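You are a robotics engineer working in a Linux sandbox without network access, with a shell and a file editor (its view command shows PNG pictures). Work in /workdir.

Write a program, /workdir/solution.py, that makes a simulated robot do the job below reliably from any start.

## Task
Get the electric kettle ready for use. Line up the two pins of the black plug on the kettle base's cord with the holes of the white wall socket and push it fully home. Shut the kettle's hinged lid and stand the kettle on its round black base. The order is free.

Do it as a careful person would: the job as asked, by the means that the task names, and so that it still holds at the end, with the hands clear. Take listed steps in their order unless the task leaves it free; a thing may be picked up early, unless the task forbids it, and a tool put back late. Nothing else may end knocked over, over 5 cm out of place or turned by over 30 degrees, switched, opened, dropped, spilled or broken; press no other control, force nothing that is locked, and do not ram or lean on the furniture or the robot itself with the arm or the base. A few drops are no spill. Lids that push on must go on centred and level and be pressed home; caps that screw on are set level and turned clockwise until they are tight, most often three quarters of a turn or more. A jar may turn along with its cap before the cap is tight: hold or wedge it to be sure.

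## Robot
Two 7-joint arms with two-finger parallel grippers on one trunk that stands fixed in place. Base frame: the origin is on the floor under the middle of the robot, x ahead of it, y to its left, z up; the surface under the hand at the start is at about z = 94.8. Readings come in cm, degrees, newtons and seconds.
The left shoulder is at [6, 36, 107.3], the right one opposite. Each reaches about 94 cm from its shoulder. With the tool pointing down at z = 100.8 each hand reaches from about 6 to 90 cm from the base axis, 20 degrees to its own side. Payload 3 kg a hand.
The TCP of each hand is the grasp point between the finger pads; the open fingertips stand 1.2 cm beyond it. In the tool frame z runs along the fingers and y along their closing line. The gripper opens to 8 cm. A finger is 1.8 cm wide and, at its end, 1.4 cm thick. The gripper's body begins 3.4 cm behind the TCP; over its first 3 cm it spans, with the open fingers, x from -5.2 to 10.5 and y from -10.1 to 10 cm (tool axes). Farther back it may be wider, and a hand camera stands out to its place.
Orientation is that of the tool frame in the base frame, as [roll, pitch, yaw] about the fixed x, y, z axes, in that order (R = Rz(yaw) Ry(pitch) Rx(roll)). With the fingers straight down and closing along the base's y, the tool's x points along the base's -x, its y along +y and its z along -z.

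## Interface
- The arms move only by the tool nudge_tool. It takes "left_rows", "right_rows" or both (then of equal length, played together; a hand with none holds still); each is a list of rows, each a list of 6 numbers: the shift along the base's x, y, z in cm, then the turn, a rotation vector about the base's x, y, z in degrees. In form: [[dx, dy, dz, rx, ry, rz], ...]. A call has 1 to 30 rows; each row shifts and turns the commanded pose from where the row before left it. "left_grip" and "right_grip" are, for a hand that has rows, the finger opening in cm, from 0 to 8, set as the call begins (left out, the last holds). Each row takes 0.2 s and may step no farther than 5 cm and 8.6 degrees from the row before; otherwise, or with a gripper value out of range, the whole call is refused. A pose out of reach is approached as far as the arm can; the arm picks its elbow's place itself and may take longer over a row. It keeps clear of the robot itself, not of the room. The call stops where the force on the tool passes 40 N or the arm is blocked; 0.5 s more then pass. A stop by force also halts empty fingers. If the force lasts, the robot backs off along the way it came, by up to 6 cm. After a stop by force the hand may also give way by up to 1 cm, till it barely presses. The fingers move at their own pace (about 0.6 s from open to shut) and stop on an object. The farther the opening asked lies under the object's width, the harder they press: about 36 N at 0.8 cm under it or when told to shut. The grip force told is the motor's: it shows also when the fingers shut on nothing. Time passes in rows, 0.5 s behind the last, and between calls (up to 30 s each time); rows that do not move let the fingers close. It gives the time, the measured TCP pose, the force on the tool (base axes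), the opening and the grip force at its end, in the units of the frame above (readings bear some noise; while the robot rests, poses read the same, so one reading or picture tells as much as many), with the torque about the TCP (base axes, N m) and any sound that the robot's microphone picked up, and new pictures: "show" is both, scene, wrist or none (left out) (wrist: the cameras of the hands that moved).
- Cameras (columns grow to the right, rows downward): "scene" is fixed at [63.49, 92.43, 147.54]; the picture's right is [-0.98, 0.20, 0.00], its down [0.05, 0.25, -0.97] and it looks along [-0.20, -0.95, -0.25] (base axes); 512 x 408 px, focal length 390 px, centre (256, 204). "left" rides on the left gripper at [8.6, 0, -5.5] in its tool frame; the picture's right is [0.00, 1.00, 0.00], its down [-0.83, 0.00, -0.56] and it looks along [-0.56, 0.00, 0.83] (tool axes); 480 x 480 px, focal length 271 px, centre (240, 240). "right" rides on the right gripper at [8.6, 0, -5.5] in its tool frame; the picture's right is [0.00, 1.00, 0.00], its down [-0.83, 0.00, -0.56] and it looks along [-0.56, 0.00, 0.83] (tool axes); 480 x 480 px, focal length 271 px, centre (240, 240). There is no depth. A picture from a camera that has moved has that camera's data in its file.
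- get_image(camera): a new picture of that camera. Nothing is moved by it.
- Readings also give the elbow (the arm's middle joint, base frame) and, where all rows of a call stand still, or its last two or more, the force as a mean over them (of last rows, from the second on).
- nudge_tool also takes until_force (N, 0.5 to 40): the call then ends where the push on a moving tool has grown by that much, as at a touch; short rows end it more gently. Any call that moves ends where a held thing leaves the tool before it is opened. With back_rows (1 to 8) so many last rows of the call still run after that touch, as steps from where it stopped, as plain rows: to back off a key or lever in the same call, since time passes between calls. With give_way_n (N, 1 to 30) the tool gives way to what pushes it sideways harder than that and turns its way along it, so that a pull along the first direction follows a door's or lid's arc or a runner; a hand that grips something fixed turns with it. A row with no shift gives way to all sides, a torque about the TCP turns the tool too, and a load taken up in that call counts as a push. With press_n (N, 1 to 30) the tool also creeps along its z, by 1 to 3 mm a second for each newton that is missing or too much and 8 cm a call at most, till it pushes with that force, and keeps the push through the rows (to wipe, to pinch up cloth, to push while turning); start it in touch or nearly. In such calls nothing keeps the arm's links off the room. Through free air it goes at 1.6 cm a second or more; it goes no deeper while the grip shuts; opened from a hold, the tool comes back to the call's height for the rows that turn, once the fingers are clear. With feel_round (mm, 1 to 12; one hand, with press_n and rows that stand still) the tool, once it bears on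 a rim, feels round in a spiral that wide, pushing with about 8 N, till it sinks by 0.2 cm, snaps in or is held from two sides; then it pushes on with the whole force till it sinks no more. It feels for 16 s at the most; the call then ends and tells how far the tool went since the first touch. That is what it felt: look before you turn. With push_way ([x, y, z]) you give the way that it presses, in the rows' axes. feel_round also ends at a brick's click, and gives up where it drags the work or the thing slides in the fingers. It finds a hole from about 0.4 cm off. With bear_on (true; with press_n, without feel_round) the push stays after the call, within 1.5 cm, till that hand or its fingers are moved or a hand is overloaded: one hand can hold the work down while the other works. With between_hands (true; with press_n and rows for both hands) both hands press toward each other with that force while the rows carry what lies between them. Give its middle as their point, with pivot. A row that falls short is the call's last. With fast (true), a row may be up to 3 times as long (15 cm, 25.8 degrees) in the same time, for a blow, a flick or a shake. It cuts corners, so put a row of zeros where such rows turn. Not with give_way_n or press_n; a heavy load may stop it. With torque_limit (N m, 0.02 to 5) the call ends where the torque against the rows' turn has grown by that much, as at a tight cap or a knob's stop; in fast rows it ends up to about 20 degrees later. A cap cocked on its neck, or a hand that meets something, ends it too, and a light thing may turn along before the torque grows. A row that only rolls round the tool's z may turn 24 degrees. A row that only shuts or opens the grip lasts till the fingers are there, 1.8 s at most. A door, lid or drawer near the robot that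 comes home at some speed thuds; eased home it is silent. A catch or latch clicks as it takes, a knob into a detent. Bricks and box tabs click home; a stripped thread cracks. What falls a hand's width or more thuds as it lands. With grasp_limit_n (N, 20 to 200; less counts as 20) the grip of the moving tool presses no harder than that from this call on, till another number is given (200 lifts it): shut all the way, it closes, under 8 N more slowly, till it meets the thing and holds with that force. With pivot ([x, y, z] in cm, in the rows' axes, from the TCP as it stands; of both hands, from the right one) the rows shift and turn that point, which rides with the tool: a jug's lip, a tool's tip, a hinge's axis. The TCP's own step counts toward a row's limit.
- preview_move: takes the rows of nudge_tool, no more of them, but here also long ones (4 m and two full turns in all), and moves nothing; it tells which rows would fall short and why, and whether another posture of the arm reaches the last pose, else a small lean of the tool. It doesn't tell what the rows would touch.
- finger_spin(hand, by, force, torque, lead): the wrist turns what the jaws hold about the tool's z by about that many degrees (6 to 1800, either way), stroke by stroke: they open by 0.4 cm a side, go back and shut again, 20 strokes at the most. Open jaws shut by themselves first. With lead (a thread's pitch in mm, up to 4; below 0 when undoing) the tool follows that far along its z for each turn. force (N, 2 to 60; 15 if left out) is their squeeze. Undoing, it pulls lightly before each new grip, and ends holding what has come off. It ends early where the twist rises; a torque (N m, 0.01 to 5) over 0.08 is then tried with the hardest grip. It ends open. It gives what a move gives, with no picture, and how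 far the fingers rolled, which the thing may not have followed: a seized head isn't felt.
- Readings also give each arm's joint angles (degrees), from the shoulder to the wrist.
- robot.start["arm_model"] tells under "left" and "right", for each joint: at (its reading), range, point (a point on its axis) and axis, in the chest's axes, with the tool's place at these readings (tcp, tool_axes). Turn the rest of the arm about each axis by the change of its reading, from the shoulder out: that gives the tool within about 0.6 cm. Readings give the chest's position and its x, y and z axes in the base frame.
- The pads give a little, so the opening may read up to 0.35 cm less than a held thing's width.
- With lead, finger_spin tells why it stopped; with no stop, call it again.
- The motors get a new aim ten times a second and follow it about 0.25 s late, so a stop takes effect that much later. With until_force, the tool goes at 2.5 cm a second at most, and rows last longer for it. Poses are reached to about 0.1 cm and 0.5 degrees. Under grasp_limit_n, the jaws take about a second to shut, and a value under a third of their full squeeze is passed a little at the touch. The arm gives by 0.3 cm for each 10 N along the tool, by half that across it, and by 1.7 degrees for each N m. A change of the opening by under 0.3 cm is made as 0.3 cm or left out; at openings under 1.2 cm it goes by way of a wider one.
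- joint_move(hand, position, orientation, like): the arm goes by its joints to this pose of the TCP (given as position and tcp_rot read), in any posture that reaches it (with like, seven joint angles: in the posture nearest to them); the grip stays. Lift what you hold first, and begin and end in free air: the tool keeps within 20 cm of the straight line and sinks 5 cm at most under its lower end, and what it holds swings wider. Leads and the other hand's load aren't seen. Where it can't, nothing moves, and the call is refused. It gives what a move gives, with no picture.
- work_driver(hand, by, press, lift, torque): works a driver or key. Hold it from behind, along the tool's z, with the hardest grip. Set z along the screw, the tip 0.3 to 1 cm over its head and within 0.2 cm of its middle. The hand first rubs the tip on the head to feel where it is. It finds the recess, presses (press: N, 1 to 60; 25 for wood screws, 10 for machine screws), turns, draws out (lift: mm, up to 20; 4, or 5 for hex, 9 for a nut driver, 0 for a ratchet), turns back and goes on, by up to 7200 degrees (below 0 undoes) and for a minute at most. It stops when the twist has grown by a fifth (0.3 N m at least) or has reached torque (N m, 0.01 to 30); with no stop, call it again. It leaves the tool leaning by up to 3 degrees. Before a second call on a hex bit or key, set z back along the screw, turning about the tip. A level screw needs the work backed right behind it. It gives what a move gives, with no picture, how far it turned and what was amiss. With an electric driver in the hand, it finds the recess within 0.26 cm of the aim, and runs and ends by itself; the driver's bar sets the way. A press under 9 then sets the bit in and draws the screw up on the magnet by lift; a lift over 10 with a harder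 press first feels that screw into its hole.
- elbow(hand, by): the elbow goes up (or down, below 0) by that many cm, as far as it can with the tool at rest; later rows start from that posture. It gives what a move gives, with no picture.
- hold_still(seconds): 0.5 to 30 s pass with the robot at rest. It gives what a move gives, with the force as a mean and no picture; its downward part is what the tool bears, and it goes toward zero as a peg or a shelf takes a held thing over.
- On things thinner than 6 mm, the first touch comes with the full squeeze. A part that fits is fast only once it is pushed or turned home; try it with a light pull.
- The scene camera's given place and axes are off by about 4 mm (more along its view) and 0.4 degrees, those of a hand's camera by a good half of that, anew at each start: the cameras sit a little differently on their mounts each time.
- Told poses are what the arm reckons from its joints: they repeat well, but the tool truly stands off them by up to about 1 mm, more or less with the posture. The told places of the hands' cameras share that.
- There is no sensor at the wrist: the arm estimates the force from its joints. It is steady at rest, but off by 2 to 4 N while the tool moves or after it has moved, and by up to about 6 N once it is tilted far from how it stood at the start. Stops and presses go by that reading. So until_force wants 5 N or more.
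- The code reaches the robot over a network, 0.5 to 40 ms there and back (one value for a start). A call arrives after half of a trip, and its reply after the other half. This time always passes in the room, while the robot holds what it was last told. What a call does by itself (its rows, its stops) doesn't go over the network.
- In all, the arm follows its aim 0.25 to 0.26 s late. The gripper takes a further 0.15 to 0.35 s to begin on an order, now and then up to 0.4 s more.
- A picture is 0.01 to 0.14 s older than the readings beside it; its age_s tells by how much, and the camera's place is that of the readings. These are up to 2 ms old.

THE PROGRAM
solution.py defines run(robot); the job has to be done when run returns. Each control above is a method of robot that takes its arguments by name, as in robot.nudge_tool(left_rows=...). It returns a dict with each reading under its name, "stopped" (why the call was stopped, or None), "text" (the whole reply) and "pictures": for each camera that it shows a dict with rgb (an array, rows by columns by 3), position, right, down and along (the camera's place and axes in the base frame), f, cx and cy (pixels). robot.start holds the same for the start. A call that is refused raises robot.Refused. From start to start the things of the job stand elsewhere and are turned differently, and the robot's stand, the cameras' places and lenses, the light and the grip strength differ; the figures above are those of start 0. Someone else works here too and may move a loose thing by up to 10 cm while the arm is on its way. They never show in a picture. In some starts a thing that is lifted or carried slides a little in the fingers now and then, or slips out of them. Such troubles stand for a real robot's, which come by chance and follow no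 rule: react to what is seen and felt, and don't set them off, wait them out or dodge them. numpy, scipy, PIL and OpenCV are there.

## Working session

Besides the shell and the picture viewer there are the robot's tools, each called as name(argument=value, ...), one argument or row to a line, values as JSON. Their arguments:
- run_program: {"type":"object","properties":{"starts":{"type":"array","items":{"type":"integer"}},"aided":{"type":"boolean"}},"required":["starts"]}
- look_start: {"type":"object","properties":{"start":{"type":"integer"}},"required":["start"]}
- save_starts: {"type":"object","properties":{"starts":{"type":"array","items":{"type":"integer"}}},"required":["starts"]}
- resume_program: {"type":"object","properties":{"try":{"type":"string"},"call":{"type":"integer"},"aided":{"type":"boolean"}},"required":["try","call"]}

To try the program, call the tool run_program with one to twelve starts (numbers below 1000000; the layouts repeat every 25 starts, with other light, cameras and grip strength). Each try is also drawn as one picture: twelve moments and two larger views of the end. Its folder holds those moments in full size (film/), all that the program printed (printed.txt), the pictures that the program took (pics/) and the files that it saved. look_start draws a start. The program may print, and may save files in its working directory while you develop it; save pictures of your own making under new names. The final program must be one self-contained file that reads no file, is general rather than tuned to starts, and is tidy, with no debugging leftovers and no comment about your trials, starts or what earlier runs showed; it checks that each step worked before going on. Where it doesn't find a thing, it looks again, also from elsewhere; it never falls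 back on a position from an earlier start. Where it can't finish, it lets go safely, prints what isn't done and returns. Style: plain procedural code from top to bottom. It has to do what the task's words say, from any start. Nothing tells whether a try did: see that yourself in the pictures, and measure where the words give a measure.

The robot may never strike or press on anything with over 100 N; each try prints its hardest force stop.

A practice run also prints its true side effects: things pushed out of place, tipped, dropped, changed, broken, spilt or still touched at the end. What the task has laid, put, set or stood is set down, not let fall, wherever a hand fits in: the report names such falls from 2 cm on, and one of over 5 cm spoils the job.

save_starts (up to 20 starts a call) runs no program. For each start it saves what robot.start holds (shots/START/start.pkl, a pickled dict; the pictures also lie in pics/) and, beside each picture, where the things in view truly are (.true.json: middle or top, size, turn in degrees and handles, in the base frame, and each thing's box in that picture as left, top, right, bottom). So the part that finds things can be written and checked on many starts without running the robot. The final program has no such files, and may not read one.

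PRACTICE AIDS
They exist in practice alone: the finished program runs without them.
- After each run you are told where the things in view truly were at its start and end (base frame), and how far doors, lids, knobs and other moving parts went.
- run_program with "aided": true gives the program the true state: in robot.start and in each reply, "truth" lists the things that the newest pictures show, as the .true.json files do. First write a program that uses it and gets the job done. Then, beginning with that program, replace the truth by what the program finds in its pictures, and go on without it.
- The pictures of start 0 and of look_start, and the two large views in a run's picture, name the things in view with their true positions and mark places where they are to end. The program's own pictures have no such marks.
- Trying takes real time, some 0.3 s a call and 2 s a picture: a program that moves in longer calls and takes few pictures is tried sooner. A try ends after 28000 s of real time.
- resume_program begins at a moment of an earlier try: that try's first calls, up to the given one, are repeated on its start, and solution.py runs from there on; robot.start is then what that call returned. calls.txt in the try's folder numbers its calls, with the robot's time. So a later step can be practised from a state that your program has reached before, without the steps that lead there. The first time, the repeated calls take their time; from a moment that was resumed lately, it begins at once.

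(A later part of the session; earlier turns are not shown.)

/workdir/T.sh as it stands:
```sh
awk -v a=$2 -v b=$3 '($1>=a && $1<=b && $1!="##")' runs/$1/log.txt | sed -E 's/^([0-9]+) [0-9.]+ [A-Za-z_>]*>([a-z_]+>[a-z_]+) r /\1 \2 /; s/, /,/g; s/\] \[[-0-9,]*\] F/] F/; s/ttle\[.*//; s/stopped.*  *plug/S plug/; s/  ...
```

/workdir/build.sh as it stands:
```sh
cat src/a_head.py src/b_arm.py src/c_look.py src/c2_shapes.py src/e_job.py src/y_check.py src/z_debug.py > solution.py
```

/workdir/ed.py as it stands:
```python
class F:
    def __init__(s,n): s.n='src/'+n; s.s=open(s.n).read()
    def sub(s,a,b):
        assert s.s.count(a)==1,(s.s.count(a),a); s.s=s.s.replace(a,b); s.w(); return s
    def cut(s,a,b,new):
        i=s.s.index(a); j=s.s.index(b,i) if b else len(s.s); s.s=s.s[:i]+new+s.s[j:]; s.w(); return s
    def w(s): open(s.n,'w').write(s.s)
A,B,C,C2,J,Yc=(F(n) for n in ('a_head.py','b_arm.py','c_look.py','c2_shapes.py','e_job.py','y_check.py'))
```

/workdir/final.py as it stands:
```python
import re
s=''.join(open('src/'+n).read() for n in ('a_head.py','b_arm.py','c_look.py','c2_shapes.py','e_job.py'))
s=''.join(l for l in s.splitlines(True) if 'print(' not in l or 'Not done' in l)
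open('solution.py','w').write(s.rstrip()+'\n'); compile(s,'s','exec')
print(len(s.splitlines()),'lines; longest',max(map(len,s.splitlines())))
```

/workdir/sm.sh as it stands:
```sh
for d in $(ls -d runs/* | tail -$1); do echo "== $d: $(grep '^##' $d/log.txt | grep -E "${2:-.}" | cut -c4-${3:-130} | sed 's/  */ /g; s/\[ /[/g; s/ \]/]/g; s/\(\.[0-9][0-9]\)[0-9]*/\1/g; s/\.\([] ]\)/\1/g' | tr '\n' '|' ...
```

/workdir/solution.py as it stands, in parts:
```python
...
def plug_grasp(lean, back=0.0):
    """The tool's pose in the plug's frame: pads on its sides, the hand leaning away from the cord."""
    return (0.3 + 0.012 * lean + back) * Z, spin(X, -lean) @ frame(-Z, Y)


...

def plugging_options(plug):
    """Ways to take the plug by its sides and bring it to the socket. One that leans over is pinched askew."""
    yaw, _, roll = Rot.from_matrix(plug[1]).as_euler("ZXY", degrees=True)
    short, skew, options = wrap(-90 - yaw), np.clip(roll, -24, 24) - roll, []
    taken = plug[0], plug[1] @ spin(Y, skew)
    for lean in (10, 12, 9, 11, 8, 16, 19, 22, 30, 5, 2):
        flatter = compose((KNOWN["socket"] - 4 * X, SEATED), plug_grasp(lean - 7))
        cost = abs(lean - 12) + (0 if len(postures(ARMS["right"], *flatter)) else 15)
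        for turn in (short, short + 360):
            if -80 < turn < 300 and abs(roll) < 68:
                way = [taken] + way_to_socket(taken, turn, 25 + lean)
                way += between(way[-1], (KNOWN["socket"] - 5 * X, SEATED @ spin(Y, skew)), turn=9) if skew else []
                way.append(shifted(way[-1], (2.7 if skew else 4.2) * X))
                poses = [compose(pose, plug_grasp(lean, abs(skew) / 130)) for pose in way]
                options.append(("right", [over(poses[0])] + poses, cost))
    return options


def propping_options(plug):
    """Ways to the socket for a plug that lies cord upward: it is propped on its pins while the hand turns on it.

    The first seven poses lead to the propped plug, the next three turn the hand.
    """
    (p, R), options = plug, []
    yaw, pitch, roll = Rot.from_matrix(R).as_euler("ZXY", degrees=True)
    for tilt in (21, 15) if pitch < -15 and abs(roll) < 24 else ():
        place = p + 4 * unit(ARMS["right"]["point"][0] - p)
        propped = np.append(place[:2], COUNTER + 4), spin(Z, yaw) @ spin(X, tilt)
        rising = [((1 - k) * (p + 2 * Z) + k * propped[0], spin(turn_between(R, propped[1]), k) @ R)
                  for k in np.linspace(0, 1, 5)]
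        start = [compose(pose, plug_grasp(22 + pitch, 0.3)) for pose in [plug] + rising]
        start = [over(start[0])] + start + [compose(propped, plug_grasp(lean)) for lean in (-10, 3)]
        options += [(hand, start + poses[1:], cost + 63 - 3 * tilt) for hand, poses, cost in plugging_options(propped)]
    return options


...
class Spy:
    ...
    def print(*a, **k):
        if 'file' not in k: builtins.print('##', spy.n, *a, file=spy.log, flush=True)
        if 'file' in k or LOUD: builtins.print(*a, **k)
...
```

resume_program(
  try="049_start620",
  call=260,
  aided=true,
)

```text
start 620: the program ran to its end; ended at 651 s after 127 calls; force stops 1, the hardest at 40 N; side effects: none; picture: runs/053_start620/film.png
truly, at the start (base frame, cm): kettle plug middle [71.7, -30.9, 96.9], turned 12.0 degrees; wall socket middle [95.2, -31.5, 103.6], turned -90.0 degrees; kettle lid middle [33.6, 9.9, 120.4], turned to 81.8 degrees (shut 0.0, open 82.0); kettle middle [32.5, 8.1, 104.6], turned 58.0 degrees; kettle base top [83.3, -17.0, 96.5], turned -169.0 degrees
truly, at the end (base frame, cm): kettle plug middle [93.7, -31.5, 103.6], turned -89.0 degrees; wall socket middle [95.2, -31.5, 103.6], turned -90.0 degrees; kettle middle [32.5, 8.1, 104.6], turned 57.0 degrees; kettle base top [83.9, -17.7, 96.5], turned -146.0 degrees; teacup middle [102.0, -24.5, 113.1], turned -50.0 degrees; kettle base cord middle [86.7, -30.8, 96.8]; kettle base middle [83.9, -17.7, 95.9], turned -146.0 degrees; teacup middle [102.0, -37.0, 113.1], turned -40.0 degrees; kitchen scale middle [80.0, -45.0, 95.7], turned -90.0 degrees; tumbler middle [113.0, -30.0, 114.6], turned -90.0 degrees; tumbler middle [113.0, -20.5, 114.6], turned -90.0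 degrees; funnel middle [85.0, 3.0, 101.0], turned -90.0 degrees; dish cloth middle [58.2, -37.2, 94.9], its own corners [[47.7, -26.4, 95.1], [47.2, -47.0, 94.9], [68.1, -47.6, 94.9], [68.6, -26.9, 94.9]], 100% lying open; breaded croquette middle [56.5, -13.0, 96.2]; breaded croquette middle [57.4, -7.6, 96.2]; light switch rocker middle [93.4, -57.0, 134.3], turned to 7.0 degrees (shut -7.0, open 7.0)
truly, parts that move: kettle lid turns from 0 (shut) to 82 (open) degrees: 81.8 at the start, -0 to 81.8 on the way, -0 at the end; light switch rocker turns from -7 (shut) to 7 (open) degrees: 7 at the start, 7 to 7 on the way, 7 at the end; kitchen scale tare button slides from 0 (shut) to 2 (open) mm: -0 at the start, -0 to -0 on the way, -0 at the end; kettle switch turns from 0 (shut) to 14 (open) degrees: 0 at the start, 0 to 0 on the way, 0 at the end
```

```bash
cd /workdir && sh sm.sh 1 . 200; sh T.sh 053_start620 28 38
```

```text
== runs/053_start620: 9 plug_gap 0.07 [-1.37 0.02 -0.05] [0.16 -4.66 -1.12]|19 plug total [1.01 0.72] up [-0.1 -0.7 0.7]|19 E plug 1.01 [-0.7 -0.1 -0.2] [-45 5 3] 43|50 E inhand [-0.2 -0 0.4] [0 9 0] 87|50 pitch 2|56 E inhand [-0 -0 -0] [-0 -6 -0] 94|56 pitch 0|60 went [1.11 -0.02 0.06] [-1.5 -0.8 0.2]|66 pushed [-36.8 -2.2 -0.6]|73 pushed [-35.2 -3.9 -0.4]|79 pushed [-37.4 -4 0]|90 pushed [-34.4 -1.3 0.4]|101 plug_gap 0.91 [0.93 -0.09 -0.19] [0.02 2.57 0.15]|116 pushed snap [-20.1 -1.5 -2.5]|127 plug_gap 0.91 [0.12 -0.07 -0.15] [-0.02 1.1 1.09]|127 None|
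28 follow>tp [71.02,-30.47,99.43] F [3.2,-0.5,-0.9] w 3.55   plug[71.3,-30.4,98.0]/115.0/14 
29 follow>tp [70.17,-30.45,99.22] F [1.5,-0.6,-1.8] w 3.55   plug[70.1,-30.5,97.8]/116.0/3 
30 follow>tp [69.19,-30.49,99.08] F [0.4,-0.6,-3.2] w 3.55   plug[68.8,-30.7,97.7]/117.0/17 
31 set_down>glide [69.3,-30.53,98.3] F [1.5,0.5,0.9] w 3.55  S plug[68.9,-30.7,96.9]/117.0/17 
32 grasp_plug>turn_on_plug [69.3,-30.59,98.18] F [1.7,-4.0,19.0] w 3.58   plug[68.9,-30.8,96.9]/117.0/17 
33 grasp_plug>turn_on_plug [69.31,-30.62,97.16] F [1.1,-2.4,19.8] w 3.58   plug[68.9,-30.8,96.9]/117.0/12 
34 grasp_plug>turn_on_plug [69.32,-30.62,97.16] F [0.9,-2.2,18.6] w 3.55   plug[68.9,-30.8,96.9]/117.0/12 
35 follow>tp [68.57,-30.48,101.93] F [-0.3,1.0,-0.9] w 3.55   plug[68.2,-30.7,101.7]/117.0/12 
36 follow>tp [69.82,-30.37,102.1] F [0.7,-2.5,-0.1] w 3.55   plug[69.5,-30.7,101.8]/136.0/7 
37 follow>tp [71.03,-30.15,102.07] F [2.2,-1.2,0.1] w 3.55   plug[70.9,-30.5,101.8]/155.0/12 
38 follow>tp [72.26,-30.08,102.27] F [2.0,0.2,1.5] w 3.55   plug[72.3,-30.5,101.9]/174.0/20 
```

```bash
cd /workdir && cat > /tmp/e.py <<'E'
from ed import *
J.sub('def plugging_options(plug):','def plugging_options(plug, deeper=0.0):')
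J.sub('plug_grasp(lean, abs(skew) / 130)','plug_grasp(lean, abs(skew) / 130 - deeper)')
J.sub('''        options += [(hand, start + poses[1:], cost + 63 - 3 * tilt) for hand, poses, cost in plugging_options(propped)]
''','''        options += [(hand, start + poses[1:], cost + 3 * (21 - tilt))
                    for hand, poses, cost in plugging_options(propped, deeper=0.9)]
''')
J.sub('''    The first seven poses lead to the propped plug, the next three turn the hand.''','''    The first seven poses lead to the propped plug. The next three turn the hand, which slides deeper on the plug.''')
E
PYTHONPATH=. python /tmp/e.py; python final.py; cp solution.py old/final_b.py; cp -r src old/src6; sh build.sh; python -c "import solution"
```

```text
1362 lines; longest 119
```

run_program(
  starts=[720,724,719,702,722,707,711,714,717,723],
)

```text
start 720: the program ran to its end; ended at 370 s after 240 calls; force stops 0; side effects: none; picture: runs/054_start720/film.png
truly, at the start (base frame, cm): kettle plug middle [71.7, -30.9, 96.9], turned 12.0 degrees; wall socket middle [95.2, -31.5, 103.6], turned -90.0 degrees; kettle lid middle [33.6, 9.9, 120.4], turned to 81.8 degrees (shut 0.0, open 82.0); kettle middle [32.5, 8.0, 104.6], turned 57.0 degrees; kettle base top [83.3, -17.0, 96.5], turned -169.0 degrees; kettle switch middle [41.9, 4.9, 97.0], turned to 0.0 degrees (shut 0.0, open 14.0)
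truly, at the end (base frame, cm): kettle plug middle [93.8, -31.5, 103.6], turned -90.0 degrees; wall socket middle [95.2, -31.5, 103.6], turned -90.0 degrees; kettle lid middle [83.7, -17.7, 116.3], turned to -0.0 degrees (shut 0.0, open 82.0); kettle middle [81.0, -18.1, 106.2], turned -171.0 degrees; light switch rocker middle [93.3, -57.0, 134.3], turned to 7.0 degrees (shut -7.0, open 7.0); teacup middle [102.0, -37.0, 113.1], turned -40.0 degrees; kitchen scale tare button middle [71.4, -50.5, 96.7], slid to -0.0 (shut 0.0, open 0.2); kitchen scale middle [80.0, -45.0, 95.7], turned -90.0 degrees; kettle base cord middle [86.7, -30.3, 96.8]; dish cloth middle [58.2, -37.2, 94.9], its own corners [[47.8, -26.4, 95.1], [47.2, -47.0, 94.9], [68.1, -47.7, 94.9], [68.6, -27.0, 94.9]], 100% lying open; teacup middle [102.0, -24.5, 113.1], turned -50.0 degrees; kettle base middle [83.6, -17.5, 95.9], turned -145.0 degrees; kettle switch middle [77.0, -9.0, 98.6], turned to 0.0 degrees (shut 0.0, open 14.0); teacup middle [102.0, -12.0, 113.1], turned -60.0 degrees; breaded croquette middle [56.5, -13.0, 96.2]; tumbler middle [113.0, -30.0, 114.6], turned -90.0 degrees
truly, parts that move: kettle lid turns from 0 (shut) to 82 (open) degrees: 81.8 at the start, -0 to 81.8 on the way, -0 at the end; kettle switch turns from 0 (shut) to 14 (open) degrees: 0 at the start, 0 to 0 on the way, 0 at the end; soap pump slides from 0 (shut) to 14 (open) mm: -0 at the start, -0 to -0 on the way, -0 at the end; light switch rocker turns from -7 (shut) to 7 (open) degrees: 7 at the start, 7 to 7 on the way, 7 at the end; kitchen scale tare button slides from 0 (shut) to 2 (open) mm: -0 at the start, -0 to -0 on the way, -0 at the end

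start 724: the program ran to its end; ended at 457 s after 282 calls; force stops 0; side effects: none; picture: runs/054_start724/film.png
truly, at the start (base frame, cm): kettle plug middle [68.3, -0.6, 96.9], turned -18.0 degrees; wall socket middle [95.2, -21.5, 103.6], turned -90.0 degrees; kettle lid middle [31.0, -2.4, 120.4], turned to 81.8 degrees (shut 0.0, open 82.0); kettle middle [32.1, -4.2, 104.6], turned 119.0 degrees; kettle base top [83.7, -4.8, 96.5], turned 94.0 degrees
truly, at the end (base frame, cm): kettle plug middle [93.8, -21.5, 103.6], turned -90.0 degrees; wall socket middle [95.2, -21.5, 103.6], turned -90.0 degrees; kettle lid middle [85.6, -12.2, 116.3], turned to -0.0 degrees (shut 0.0, open 82.0); kettle middle [82.8, -12.6, 106.2], turned -170.0 degrees; light switch rocker middle [93.4, -47.0, 134.3], turned to 7.0 degrees (shut -7.0, open 7.0); teacup middle [102.0, -27.0, 113.1], turned -40.0 degrees; kettle base cord middle [86.3, -22.6, 97.3]; teacup middle [102.0, -14.5, 113.1], turned -50.0 degrees; kitchen scale middle [80.0, -35.0, 95.7], turned -90.0 degrees; kitchen scale tare button middle [71.4, -40.5, 96.7], slid to -0.0 (shut 0.0, open 0.2); dish cloth middle [58.2, -27.2, 94.9], its own corners [[47.8, -16.3, 95.1], [47.2, -37.0, 94.9], [68.1, -37.7, 94.9], [68.6, -17.0, 94.9]], 100% lying open; kettle switch middle [78.8, -3.5, 98.6], turned to 0.0 degrees (shut 0.0, open 14.0); kettle base middle [86.0, -12.1, 95.9], turned -166.0 degrees; teacup middle [102.0, -2.0, 113.1], turned -60.0 degrees; breaded croquette middle [56.5, -3.0, 96.2]; tumbler middle [113.0, -20.0, 114.6], turned -90.0 degrees
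truly, parts that move: kettle lid turns from 0 (shut) to 82 (open) degrees: 81.8 at the start, -0 to 81.8 on the way, -0 at the end; kettle switch turns from 0 (shut) to 14 (open) degrees: 0 at the start, 0 to 0 on the way, 0 at the end; light switch rocker turns from -7 (shut) to 7 (open) degrees: 7 at the start, 7 to 7 on the way, 7 at the end; kitchen scale tare button slides from 0 (shut) to 2 (open) mm: -0 at the start, -0 to -0 on the way, -0 at the end

start 719: the program ran to its end; ended at 465 s after 293 calls; force stops 0; side effects: none; picture: runs/054_start719/film.png
truly, at the start (base frame, cm): kettle plug middle [78.0, -28.1, 96.8], turned 43.0 degrees; wall socket middle [100.2, -26.5, 103.6], turned -90.0 degrees; kettle lid middle [35.0, 12.3, 120.4], turned to 81.8 degrees (shut 0.0, open 82.0); kettle middle [36.0, 10.3, 104.6], turned 115.0 degrees; kettle base top [85.1, -10.6, 96.5], turned -94.0 degrees; kettle switch middle [43.7, 16.6, 97.0], turned to 0.0 degrees (shut 0.0, open 14.0); side plate middle [61.5, 25.0, 95.8], turned -90.0 degrees; breaded croquette middle [60.7, 8.0, 96.2]; noodle bowl middle [61.5, 45.0, 98.7], turned -90.0 degrees
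truly, at the end (base frame, cm): kettle plug middle [98.8, -26.5, 103.6], turned -89.0 degrees; wall socket middle [100.2, -26.5, 103.6], turned -90.0 degrees; kettle lid middle [86.1, -9.6, 116.3], turned to -0.0 degrees (shut 0.0, open 82.0); kettle middle [83.3, -10.0, 106.2], turned -170.0 degrees; kitchen scale tare button middle [76.4, -45.5, 96.7], slid to -0.0 (shut 0.0, open 0.2); dish cloth middle [63.2, -32.2, 94.9], its own corners [[52.8, -21.4, 95.1], [52.2, -42.0, 94.9], [73.1, -42.7, 94.9], [73.6, -22.0, 94.9]], 100% lying open; kitchen scale middle [85.0, -40.0, 95.7], turned -90.0 degrees; teacup middle [107.0, -32.0, 113.1], turned -40.0 degrees; kettle base cord middle [96.6, -22.2, 96.9]; teacup middle [107.0, -19.5, 113.1], turned -50.0 degrees; breaded croquette middle [61.5, -8.0, 96.2]; kettle base middle [85.9, -9.3, 95.9], turned -78.0 degrees; kettle switch middle [79.3, -0.8, 98.6], turned to 0.0 degrees (shut 0.0, open 14.0); breaded croquette middle [62.4, -2.6, 96.2]; teacup middle [107.0, -7.0, 113.1], turned -60.0 degrees; steel pan middle [61.5, 0.0, 96.8], turned -90.0 degrees
truly, parts that move: kettle lid turns from 0 (shut) to 82 (open) degrees: 81.8 at the start, -0 to 81.8 on the way, -0 at the end; kettle switch turns from 0 (shut) to 14 (open) degrees: 0 at the start, 0 to 0 on the way, 0 at the end; kitchen scale tare button slides from 0 (shut) to 2 (open) mm: -0 at the start, -0 to -0 on the way, -0 at the end

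start 702: the program ran to its end; ended at 398 s after 246 calls; force stops 0; side effects: none; picture: runs/054_start702/film.png
truly, at the start (base frame, cm): kettle plug middle [77.5, -27.9, 96.9], turned 29.0 degrees; wall socket middle [100.2, -26.5, 103.6], turned -90.0 degrees; kettle lid middle [33.6, 11.0, 120.4], turned to 81.8 degrees (shut 0.0, open 82.0); kettle middle [34.9, 9.2, 104.6], turned 123.0 degrees; kettle base top [89.9, -13.6, 96.5], turned -169.0 degrees
truly, at the end (base frame, cm): kettle plug middle [98.8, -26.5, 103.6], turned -90.0 degrees; wall socket middle [100.2, -26.5, 103.6], turned -90.0 degrees; kettle lid middle [90.8, -12.5, 116.3], turned to -0.0 degrees (shut 0.0, open 82.0); kettle middle [88.1, -12.9, 106.2], turned -170.0 degrees; light switch rocker middle [98.4, -52.0, 134.3], turned to 7.0 degrees (shut -7.0, open 7.0); kitchen scale tare button middle [76.4, -45.5, 96.7], slid to -0.0 (shut 0.0, open 0.2); kitchen scale middle [85.0, -40.0, 95.7], turned -90.0 degrees; teacup middle [107.0, -32.0, 113.1], turned -40.0 degrees; dish cloth middle [63.2, -32.2, 94.9], its own corners [[52.8, -21.3, 95.1], [52.2, -42.0, 94.9], [73.1, -42.7, 94.9], [73.6, -22.0, 94.9]], 100% lying open; kettle base cord middle [92.6, -25.0, 97.5]; teacup middle [107.0, -19.5, 113.1], turned -50.0 degrees; kettle base middle [91.0, -12.5, 95.9], turned -146.0 degrees; kettle switch middle [84.0, -3.8, 98.6], turned to 0.0 degrees (shut 0.0, open 14.0); breaded croquette middle [61.5, -8.0, 96.2]; teacup middle [107.0, -7.0, 113.1], turned -60.0 degrees
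truly, parts that move: kettle lid turns from 0 (shut) to 82 (open) degrees: 81.8 at the start, -0 to 81.8 on the way, -0 at the end; kettle switch turns from 0 (shut) to 14 (open) degrees: 0 at the start, 0 to 0 on the way, 0 at the end; kitchen scale tare button slides from 0 (shut) to 2 (open) mm: -0 at the start, -0 to -0 on the way, -0 at the end; light switch rocker turns from -7 (shut) to 7 (open) degrees: 7 at the start, 7 to 7 on the way, 7 at the end

start 722: the program ran to its end; ended at 354 s after 214 calls; force stops 0; side effects: none; picture: runs/054_start722/film.png
truly, at the start (base frame, cm): kettle plug middle [81.0, -13.6, 96.9], turned -108.0 degrees; wall socket middle [95.2, -16.5, 103.6], turned -90.0 degrees; kettle lid middle [30.8, -12.5, 120.4], turned to 81.8 degrees (shut 0.0, open 82.0); kettle middle [31.3, -10.3, 104.6], turned -105.0 degrees; kettle base top [78.0, -0.2, 96.5], turned -90.0 degrees
truly, at the end (base frame, cm): kettle plug middle [93.8, -16.5, 103.6], turned -89.0 degrees; wall socket middle [95.2, -16.5, 103.6], turned -90.0 degrees; kettle lid middle [80.6, -0.8, 116.3], turned to -0.0 degrees (shut 0.0, open 82.0); kettle middle [77.8, -1.2, 106.2], turned -170.0 degrees; dish cloth middle [58.2, -22.2, 94.9], its own corners [[47.8, -11.4, 95.1], [47.2, -32.0, 94.9], [68.1, -32.7, 94.9], [68.6, -12.0, 94.9]], 100% lying open; kitchen scale middle [80.0, -30.0, 95.7], turned -90.0 degrees; light switch rocker middle [93.3, -42.0, 134.3], turned to 7.0 degrees (shut -7.0, open 7.0); teacup middle [102.0, -22.0, 113.1], turned -40.0 degrees; teacup middle [102.0, -9.5, 113.1], turned -50.0 degrees; kettle base middle [80.9, -0.4, 95.9], turned -63.0 degrees; kettle base cord middle [92.0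, -10.8, 96.3]; breaded croquette middle [56.5, 2.0, 96.2]; kettle switch middle [73.7, 7.9, 98.6], turned to 0.0 degrees (shut 0.0, open 14.0); breaded croquette middle [57.4, 7.4, 96.2]; teacup middle [102.0, 3.0, 113.1], turned -60.0 degrees; steel pan middle [56.5, 10.0, 96.8], turned -90.0 degrees
truly, parts that move: kettle lid turns from 0 (shut) to 82 (open) degrees: 81.8 at the start, -0 to 81.8 on the way, -0 at the end; kettle switch turns from 0 (shut) to 14 (open) degrees: 0 at the start, 0 to 0 on the way, 0 at the end; light switch rocker turns from -7 (shut) to 7 (open) degrees: 7 at the start, 7 to 7 on the way, 7 at the end; kitchen scale tare button slides from 0 (shut) to 2 (open) mm: -0 at the start, -0 to -0 on the way, -0 at the end

start 707: the program ran to its end; ended at 324 s after 204 calls; force stops 0; side effects: none; picture: runs/054_start707/film.png
truly, at the start (base frame, cm): kettle plug middle [78.2, -21.2, 96.9], turned 80.0 degrees; wall socket middle [95.2, -21.5, 103.6], turned -90.0 degrees; kettle lid middle [37.9, -1.3, 120.4], turned to 81.8 degrees (shut 0.0, open 82.0); kettle middle [38.0, -3.5, 104.6], turned 93.0 degrees; kettle base top [78.0, -5.2, 96.5], turned -90.0 degrees
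truly, at the end (base frame, cm): kettle plug middle [93.8, -21.5, 103.6], turned -90.0 degrees; wall socket middle [95.2, -21.5, 103.6], turned -90.0 degrees; kettle lid middle [78.7, -5.5, 116.3], turned to -0.0 degrees (shut 0.0, open 82.0); kettle middle [76.0, -6.0, 106.2], turned -170.0 degrees; kitchen scale tare button middle [71.4, -40.5, 96.7], slid to -0.0 (shut 0.0, open 0.2); dish cloth middle [58.2, -27.2, 94.9], its own corners [[47.8, -16.3, 95.1], [47.2, -37.0, 94.9], [68.1, -37.7, 94.9], [68.6, -17.0, 94.9]], 100% lying open; kitchen scale middle [80.0, -35.0, 95.7], turned -90.0 degrees; teacup middle [102.0, -27.0, 113.1], turned -40.0 degrees; kettle base cord middle [90.9, -16.1, 97.6]; teacup middle [102.0, -14.5, 113.1], turned -50.0 degrees; kettle base middle [78.9, -5.3, 95.9], turned -79.0 degrees; breaded croquette middle [56.5, -3.0, 96.2]; kettle switch middle [71.9, 3.1, 98.6], turned to 0.0 degrees (shut 0.0, open 14.0); breaded croquette middle [57.4, 2.4, 96.2]; teacup middle [102.0, -2.0, 113.1], turned -60.0 degrees; steel pan middle [56.5, 5.0, 96.8], turned -90.0 degrees
truly, parts that move: kettle lid turns from 0 (shut) to 82 (open) degrees: 81.8 at the start, -0 to 81.8 on the way, -0 at the end; kettle switch turns from 0 (shut) to 14 (open) degrees: 0 at the start, 0 to 0 on the way, 0 at the end; kitchen scale tare button slides from 0 (shut) to 2 (open) mm: -0 at the start, -0 to -0 on the way, -0 at the end

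start 711: the program ran to its end; ended at 394 s after 236 calls; force stops 0; side effects: none; picture: runs/054_start711/film.png
truly, at the start (base frame, cm): kettle plug middle [78.4, -21.3, 96.8], turned -33.0 degrees; wall socket middle [95.2, -21.5, 103.6], turned -90.0 degrees; kettle lid middle [26.2, -21.4, 120.4], turned to 81.8 degrees (shut 0.0, open 82.0); kettle middle [26.3, -19.2, 104.6], turned -93.0 degrees; kettle base top [85.6, -6.3, 96.5], turned -168.0 degrees
truly, at the end (base frame, cm): kettle plug middle [93.8, -21.5, 103.6], turned -90.0 degrees; wall socket middle [95.2, -21.5, 103.6], turned -90.0 degrees; kettle lid middle [85.7, -4.7, 116.3], turned to -0.0 degrees (shut 0.0, open 82.0); kettle middle [82.9, -5.2, 106.2], turned -170.0 degrees; dish cloth middle [58.2, -27.2, 94.9], its own corners [[47.8, -16.4, 95.1], [47.2, -37.0, 94.9], [68.1, -37.7, 94.9], [68.6, -17.0, 94.9]], 100% lying open; kitchen scale middle [80.0, -35.0, 95.7], turned -90.0 degrees; light switch rocker middle [93.3, -47.0, 134.3], turned to 7.0 degrees (shut -7.0, open 7.0); kettle base cord middle [87.3, -18.9, 96.5]; teacup middle [102.0, -27.0, 113.1], turned -40.0 degrees; teacup middle [102.0, -14.5, 113.1], turned -50.0 degrees; breaded croquette middle [56.5, -3.0, 96.2]; kettle base middle [86.0, -4.4, 95.9], turned -150.0 degrees; kettle switch middle [78.9, 3.9, 98.6], turned to 0.0 degrees (shut 0.0, open 14.0); breaded croquette middle [57.4, 2.4, 96.2]; teacup middle [102.0, -2.0, 113.1], turned -60.0 degrees; steel pan middle [56.5, 5.0, 96.8], turned -90.0 degrees
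truly, parts that move: kettle lid turns from 0 (shut) to 82 (open) degrees: 81.8 at the start, -0 to 81.8 on the way, -0 at the end; kettle switch turns from 0 (shut) to 14 (open) degrees: 0 at the start, 0 to 0 on the way, 0 at the end; light switch rocker turns from -7 (shut) to 7 (open) degrees: 7 at the start, 7 to 7 on the way, 7 at the end; kitchen scale tare button slides from 0 (shut) to 2 (open) mm: -0 at the start, -0 to -0 on the way, -0 at the end

start 714: the program ran to its end; ended at 355 s after 228 calls; force stops 0; side effects: none; picture: runs/054_start714/film.png
truly, at the start (base frame, cm): kettle plug middle [80.3, -23.8, 96.9], turned -63.0 degrees; wall socket middle [95.2, -26.5, 103.6], turned -90.0 degrees; kettle lid middle [28.7, 1.7, 120.4], turned to 81.8 degrees (shut 0.0, open 82.0); kettle middle [28.1, 3.8, 104.6], turned -74.0 degrees; kettle base top [78.0, -10.2, 96.5], turned -90.0 degrees; breaded croquette middle [55.7, 8.0, 96.2]; side plate middle [56.5, 25.0, 95.8], turned -90.0 degrees; measuring jug middle [74.5, 19.0, 102.0], turned -90.0 degrees; breaded croquette middle [56.6, 2.7, 96.2]
truly, at the end (base frame, cm): kettle plug middle [93.8, -26.5, 103.6], turned -90.0 degrees; wall socket middle [95.2, -26.5, 103.6], turned -90.0 degrees; kettle lid middle [80.8, -9.1, 116.3], turned to -0.0 degrees (shut 0.0, open 82.0); kettle middle [78.0, -9.6, 106.2], turned -170.0 degrees; kitchen scale tare button middle [71.4, -45.5, 96.7], slid to -0.0 (shut 0.0, open 0.2); dish cloth middle [58.2, -32.2, 94.9], its own corners [[47.8, -21.3, 95.1], [47.2, -42.0, 94.9], [68.1, -42.7, 94.9], [68.6, -22.0, 94.9]], 100% lying open; kitchen scale middle [80.0, -40.0, 95.7], turned -90.0 degrees; teacup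 middle [102.0, -32.0, 113.1], turned -40.0 degrees; teacup middle [102.0, -19.5, 113.1], turned -50.0 degrees; kettle base cord middle [91.8, -19.4, 96.8]; breaded croquette middle [56.5, -8.0, 96.2]; kettle base middle [81.0, -8.9, 95.9], turned -60.0 degrees; kettle switch middle [74.0, -0.5, 98.6], turned to 0.0 degrees (shut 0.0, open 14.0); breaded croquette middle [57.4, -2.6, 96.2]; teacup middle [102.0, -7.0, 113.1], turned -60.0 degrees; steel pan middle [56.5, 0.0, 96.8], turned -90.0 degrees
truly, parts that move: kettle lid turns from 0 (shut) to 82 (open) degrees: 81.8 at the start, -0 to 81.8 on the way, -0 at the end; kettle switch turns from 0 (shut) to 14 (open) degrees: 0 at the start, 0 to 0 on the way, 0 at the end; kitchen scale tare button slides from 0 (shut) to 2 (open) mm: -0 at the start, -0 to -0 on the way, -0 at the end

start 717: the program ran to its end; ended at 360 s after 220 calls; force stops 0; side effects: none; picture: runs/054_start717/film.png
truly, at the start (base frame, cm): kettle plug middle [79.4, -22.3, 96.9], turned 174.0 degrees; wall socket middle [95.2, -21.5, 103.6], turned -90.0 degrees; kettle lid middle [29.7, -16.2, 120.4], turned to 81.8 degrees (shut 0.0, open 82.0); kettle middle [31.7, -15.5, 104.6], turned -162.0 degrees; kettle base top [78.0, -5.2, 96.5], turned -90.0 degrees; kettle switch middle [26.4, -7.0, 97.0], turned to 0.0 degrees (shut 0.0, open 14.0)
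truly, at the end (base frame, cm): kettle plug middle [93.8, -21.5, 103.6], turned -90.0 degrees; wall socket middle [95.2, -21.5, 103.6], turned -90.0 degrees; kettle lid middle [78.6, -6.8, 116.3], turned to -0.0 degrees (shut 0.0, open 82.0); kettle middle [75.8, -7.2, 106.2], turned -170.0 degrees; dish cloth middle [58.2, -27.2, 94.9], its own corners [[47.8, -16.3, 95.1], [47.2, -37.0, 94.9], [68.1, -37.7, 94.9], [68.6, -17.0, 94.9]], 100% lying open; kitchen scale middle [80.0, -35.0, 95.7], turned -90.0 degrees; light switch rocker middle [93.4, -47.0, 134.3], turned to 7.0 degrees (shut -7.0, open 7.0); teacup middle [102.0, -27.0, 113.1], turned -40.0 degrees; kettle base cord middle [89.7, -17.3, 97.9]; kettle base middle [78.6, -6.7, 95.9], turned -80.0 degrees; teacup middle [102.0, -14.5, 113.1], turned -50.0 degrees; breaded croquette middle [56.5, -3.0, 96.2]; kettle switch middle [71.8, 1.9, 98.6], turned to 0.0 degrees (shut 0.0, open 14.0); breaded croquette middle [57.4, 2.4, 96.2]; teacup middle [102.0, -2.0, 113.1], turned -60.0 degrees; steel pan middle [56.5, 5.0, 96.8], turned -90.0 degrees
truly, parts that move: kettle lid turns from 0 (shut) to 82 (open) degrees: 81.8 at the start, -0 to 81.8 on the way, -0 at the end; kettle switch turns from 0 (shut) to 14 (open) degrees: 0 at the start, 0 to 0 on the way, 0 at the end; soap pump slides from 0 (shut) to 14 (open) mm: -0 at the start, -0 to -0 on the way, -0 at the end; light switch rocker turns from -7 (shut) to 7 (open) degrees: 7 at the start, 7 to 7 on the way, 7 at the end; kitchen scale tare button slides from 0 (shut) to 2 (open) mm: -0 at the start, -0 to -0 on the way, -0 at the end

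start 723: the program ran to its end; ended at 351 s after 215 calls; force stops 0; side effects: none; picture: runs/054_start723/film.png
truly, at the start (base frame, cm): kettle plug middle [76.5, -16.1, 96.9], turned -179.0 degrees; wall socket middle [95.2, -16.5, 103.6], turned -90.0 degrees; kettle lid middle [32.7, 14.0, 120.4], turned to 81.8 degrees (shut 0.0, open 82.0); kettle middle [30.6, 14.6, 104.6], turned -17.0 degrees; kettle base top [78.0, -0.2, 96.5], turned -90.0 degrees; light switch rocker middle [93.4, -42.0, 134.3], turned to 7.0 degrees (shut -7.0, open 7.0); kitchen scale tare button middle [71.4, -35.5, 96.7], slid to -0.0 (shut 0.0, open 0.2); dish cloth middle [58.2, -22.2, 94.9], its own corners [[47.8, -11.3, 95.1], [47.2, -32.0, 94.9], [68.1, -32.7, 94.9], [68.6, -12.0, 94.9]], 100% lying open; kitchen scale middle [80.0, -30.0, 95.7], turned -90.0 degrees
truly, at the end (base frame, cm): kettle plug middle [93.8, -16.5, 103.6], turned -90.0 degrees; wall socket middle [95.2, -16.5, 103.6], turned -90.0 degrees; kettle lid middle [79.1, -1.1, 116.3], turned to -0.0 degrees (shut 0.0, open 82.0); kettle middle [76.4, -1.6, 106.2], turned -170.0 degrees; dish cloth middle [58.2, -22.2, 94.9], its own corners [[47.8, -11.3, 95.1], [47.2, -32.0, 94.9], [68.1, -32.7, 94.9], [68.6, -12.0, 94.9]], 100% lying open; kitchen scale middle [80.0, -30.0, 95.7], turned -90.0 degrees; light switch rocker middle [93.4, -42.0, 134.3], turned to 7.0 degrees (shut -7.0, open 7.0); teacup middle [102.0, -22.0, 113.1], turned -40.0 degrees; kettle base cord middle [90.0, -11.4, 97.9]; kettle base middle [79.3, -0.7, 95.9], turned -74.0 degrees; teacup middle [102.0, -9.5, 113.1], turned -50.0 degrees; breaded croquette middle [56.5, 2.0, 96.2]; kettle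 switch middle [72.3, 7.5, 98.6], turned to 0.0 degrees (shut 0.0, open 14.0); breaded croquette middle [57.4, 7.4, 96.2]; teacup middle [102.0, 3.0, 113.1], turned -60.0 degrees; steel pan middle [56.5, 10.0, 96.8], turned -90.0 degrees
truly, parts that move: kettle lid turns from 0 (shut) to 82 (open) degrees: 81.8 at the start, -0 to 81.8 on the way, -0 at the end; light switch rocker turns from -7 (shut) to 7 (open) degrees: 7 at the start, 7 to 7 on the way, 7 at the end; kitchen scale tare button slides from 0 (shut) to 2 (open) mm: -0 at the start, -0 to -0 on the way, -0 at the end; kettle switch turns from 0 (shut) to 14 (open) degrees: 0 at the start, 0 to 0 on the way, 0 at the end
```

```bash
cd /workdir && sh sm.sh 10 'TROU|CAU|FEEL|pushed|seated|kettle_grasp|Not|before|Trace|REFUS' 110
```

```text
== runs/054_start702: 104 pushed [-38.5 0.1 -1.7]|111 pushed snap [-18.1 -0.7 0.7]|166 REFUSED {'position': [28.1, 23.0, 132.2], 'like': [66.4, -75.6, -10.9, 143.5, -29.1, 80.6, -77.0]}|239 seated 0.76 [0.31 0.19 0.06] 0.22 0.08|
== runs/054_start707: 103 pushed snap [-16 -4.7 -0.1]|198 seated 0.75 [0.33 0.03 0.1] 0.66 0.08|
== runs/054_start711: 81 TROUBLE plug_in the plug has slipped out of the fingers|133 plug_before_socket 0.46 0.99 [0.19 0.07 -0.33]|137 plug_before_socket 0.49 0.99 [0.24 0.08 -0.37]|147 pushed snap [-20.7 -4.2 -5.9]|189 kettle_grasp 0.51 [8.05 -0.07 17.04] 0.40|192 kettle_grasp 0.47 [8.06 -0.13 17.04] 0.26|230 seated 0.75 [0.04 0.02 0.19] 0.80 0.08|
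== runs/054_start714: 103 pushed snap [-19.8 -2.1 -0.1]|139 TROUBLE stand_kettle the kettle is not where it was expected|222 seated 0.75 [0.25 -0.03 0.1] 0.28 0.08|
== runs/054_start717: 102 pushed snap [-17.1 -0.1 -2.2]|214 seated 0.75 [0.35 0.16 0.21] 0.32 0.14|
== runs/054_start719: 160 pushed snap [-27.2 -3.5 -0.5]|215 REFUSED {'position': [28.1, 24.0, 132.1], 'like': [65.2, -76.9, -11.1, 143.8, -28.7, 81.1, -78.5]}|286 seated 0.75 [0.37 0.06 0.18] 0.57 0.05|
== runs/054_start720: 110 pushed snap [-23.5 -1.4 -2.1]|160 REFUSED {'position': [25.9, 21.9, 132.0], 'like': [70.2, -76.5, -8.5, 143.9, -29.3, 83.0, -72.5]}|161 REFUSED {'position': [25.9, 21.9, 132.0], 'like': [70.2, -76.5, -8.5, 143.9, -29.3, 83.0, -72.5]}|232 seated 0.74 [0.53 0.27 0.19] 0.76 0.05|
== runs/054_start722: 95 FEEL [1.8 -0.03 0.03] stopped in row 5 (right hand): it sank and bears again, or is held from two sid|99 pushed snap [-19.5 -2.1 -2.2]|208 seated 0.74 [0.09 -0.03 0.04] 0.41 0.13|
== runs/054_start723: 104 pushed snap [-27.1 -8.1 -2.5]|137 TROUBLE stand_kettle the kettle is not where it was expected|209 seated 0.73 [0.14 0.08 0.18] 0.47 0.14|
== runs/054_start724: 161 pushed snap [-20.5 -1.3 -2.3]|252 kettle_grasp 0.68 [8.12 0.23 16.75] 1.71|255 kettle_grasp 0.69 [8.06 0.17 16.73] 0.09|276 seated 0.77 [0.42 0.11 0.13] 1.06 0.07|
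```

View /workdir/runs/054_start724/film.png

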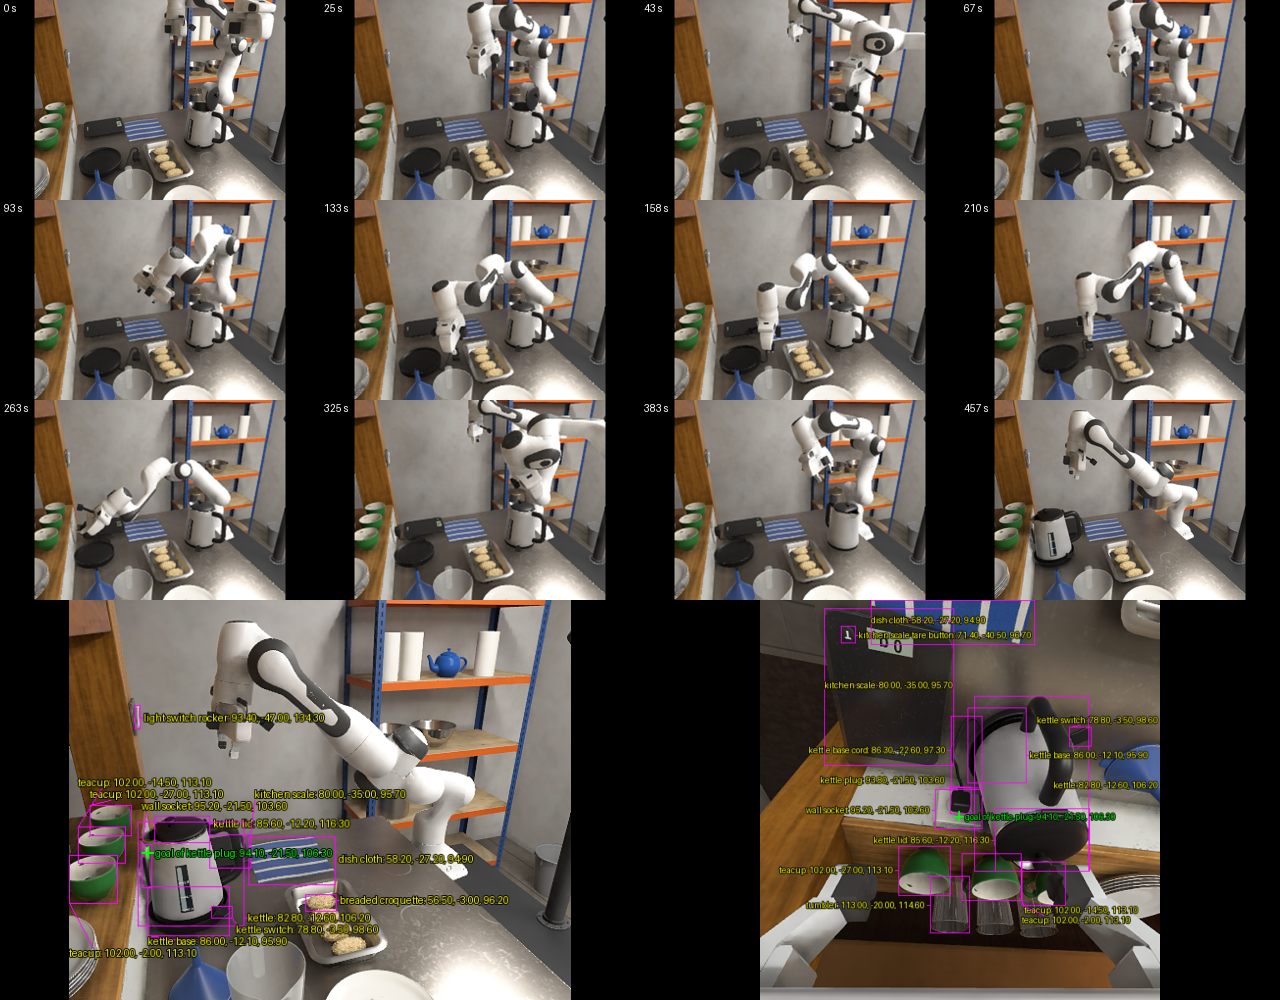

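```bash
cd /workdir && python final.py && python - <<'E'
import ast,re,collections
s=open('solution.py').read(); t=ast.parse(s)
names=collections.Counter(n.id for n in ast.walk(t) if isinstance(n,ast.Name) and isinstance(n.ctx,ast.Load))
for n in t.body:
    if isinstance(n,(ast.FunctionDef,ast.ClassDef)) and not names[n.name]: print('unused',n.name)
    if isinstance(n,ast.Assign):
        for m in ast.walk(n.targets[0]):
            if isinstance(m,ast.Name) and not names[m.id]: print('unused',m.id)
    if isinstance(n,ast.FunctionDef):
        ld={m.id for m in ast.walk(n) if isinstance(m,ast.Name) and isinstance(m.ctx,ast.Load)}
        st={m.id for m in ast.walk(n) if isinstance(m,ast.Name) and isinstance(m.ctx,ast.Store)}|{a.arg for a in n.args.args}
        if st-ld-{'_'}: print(n.name,st-ld)
print(re.findall(r'.*(?:print|open\(|truth|pickle|start \d|trial).*',s))
import solution
E
md5sum solution.py; cp solution.py old/final_c.py
```

```text
1362 lines; longest 119
unused run
['            print("Not done: %s (%s)." % (aim, reason))']
6b4e095e6eddb999ec88711bca664c76  solution.py
```

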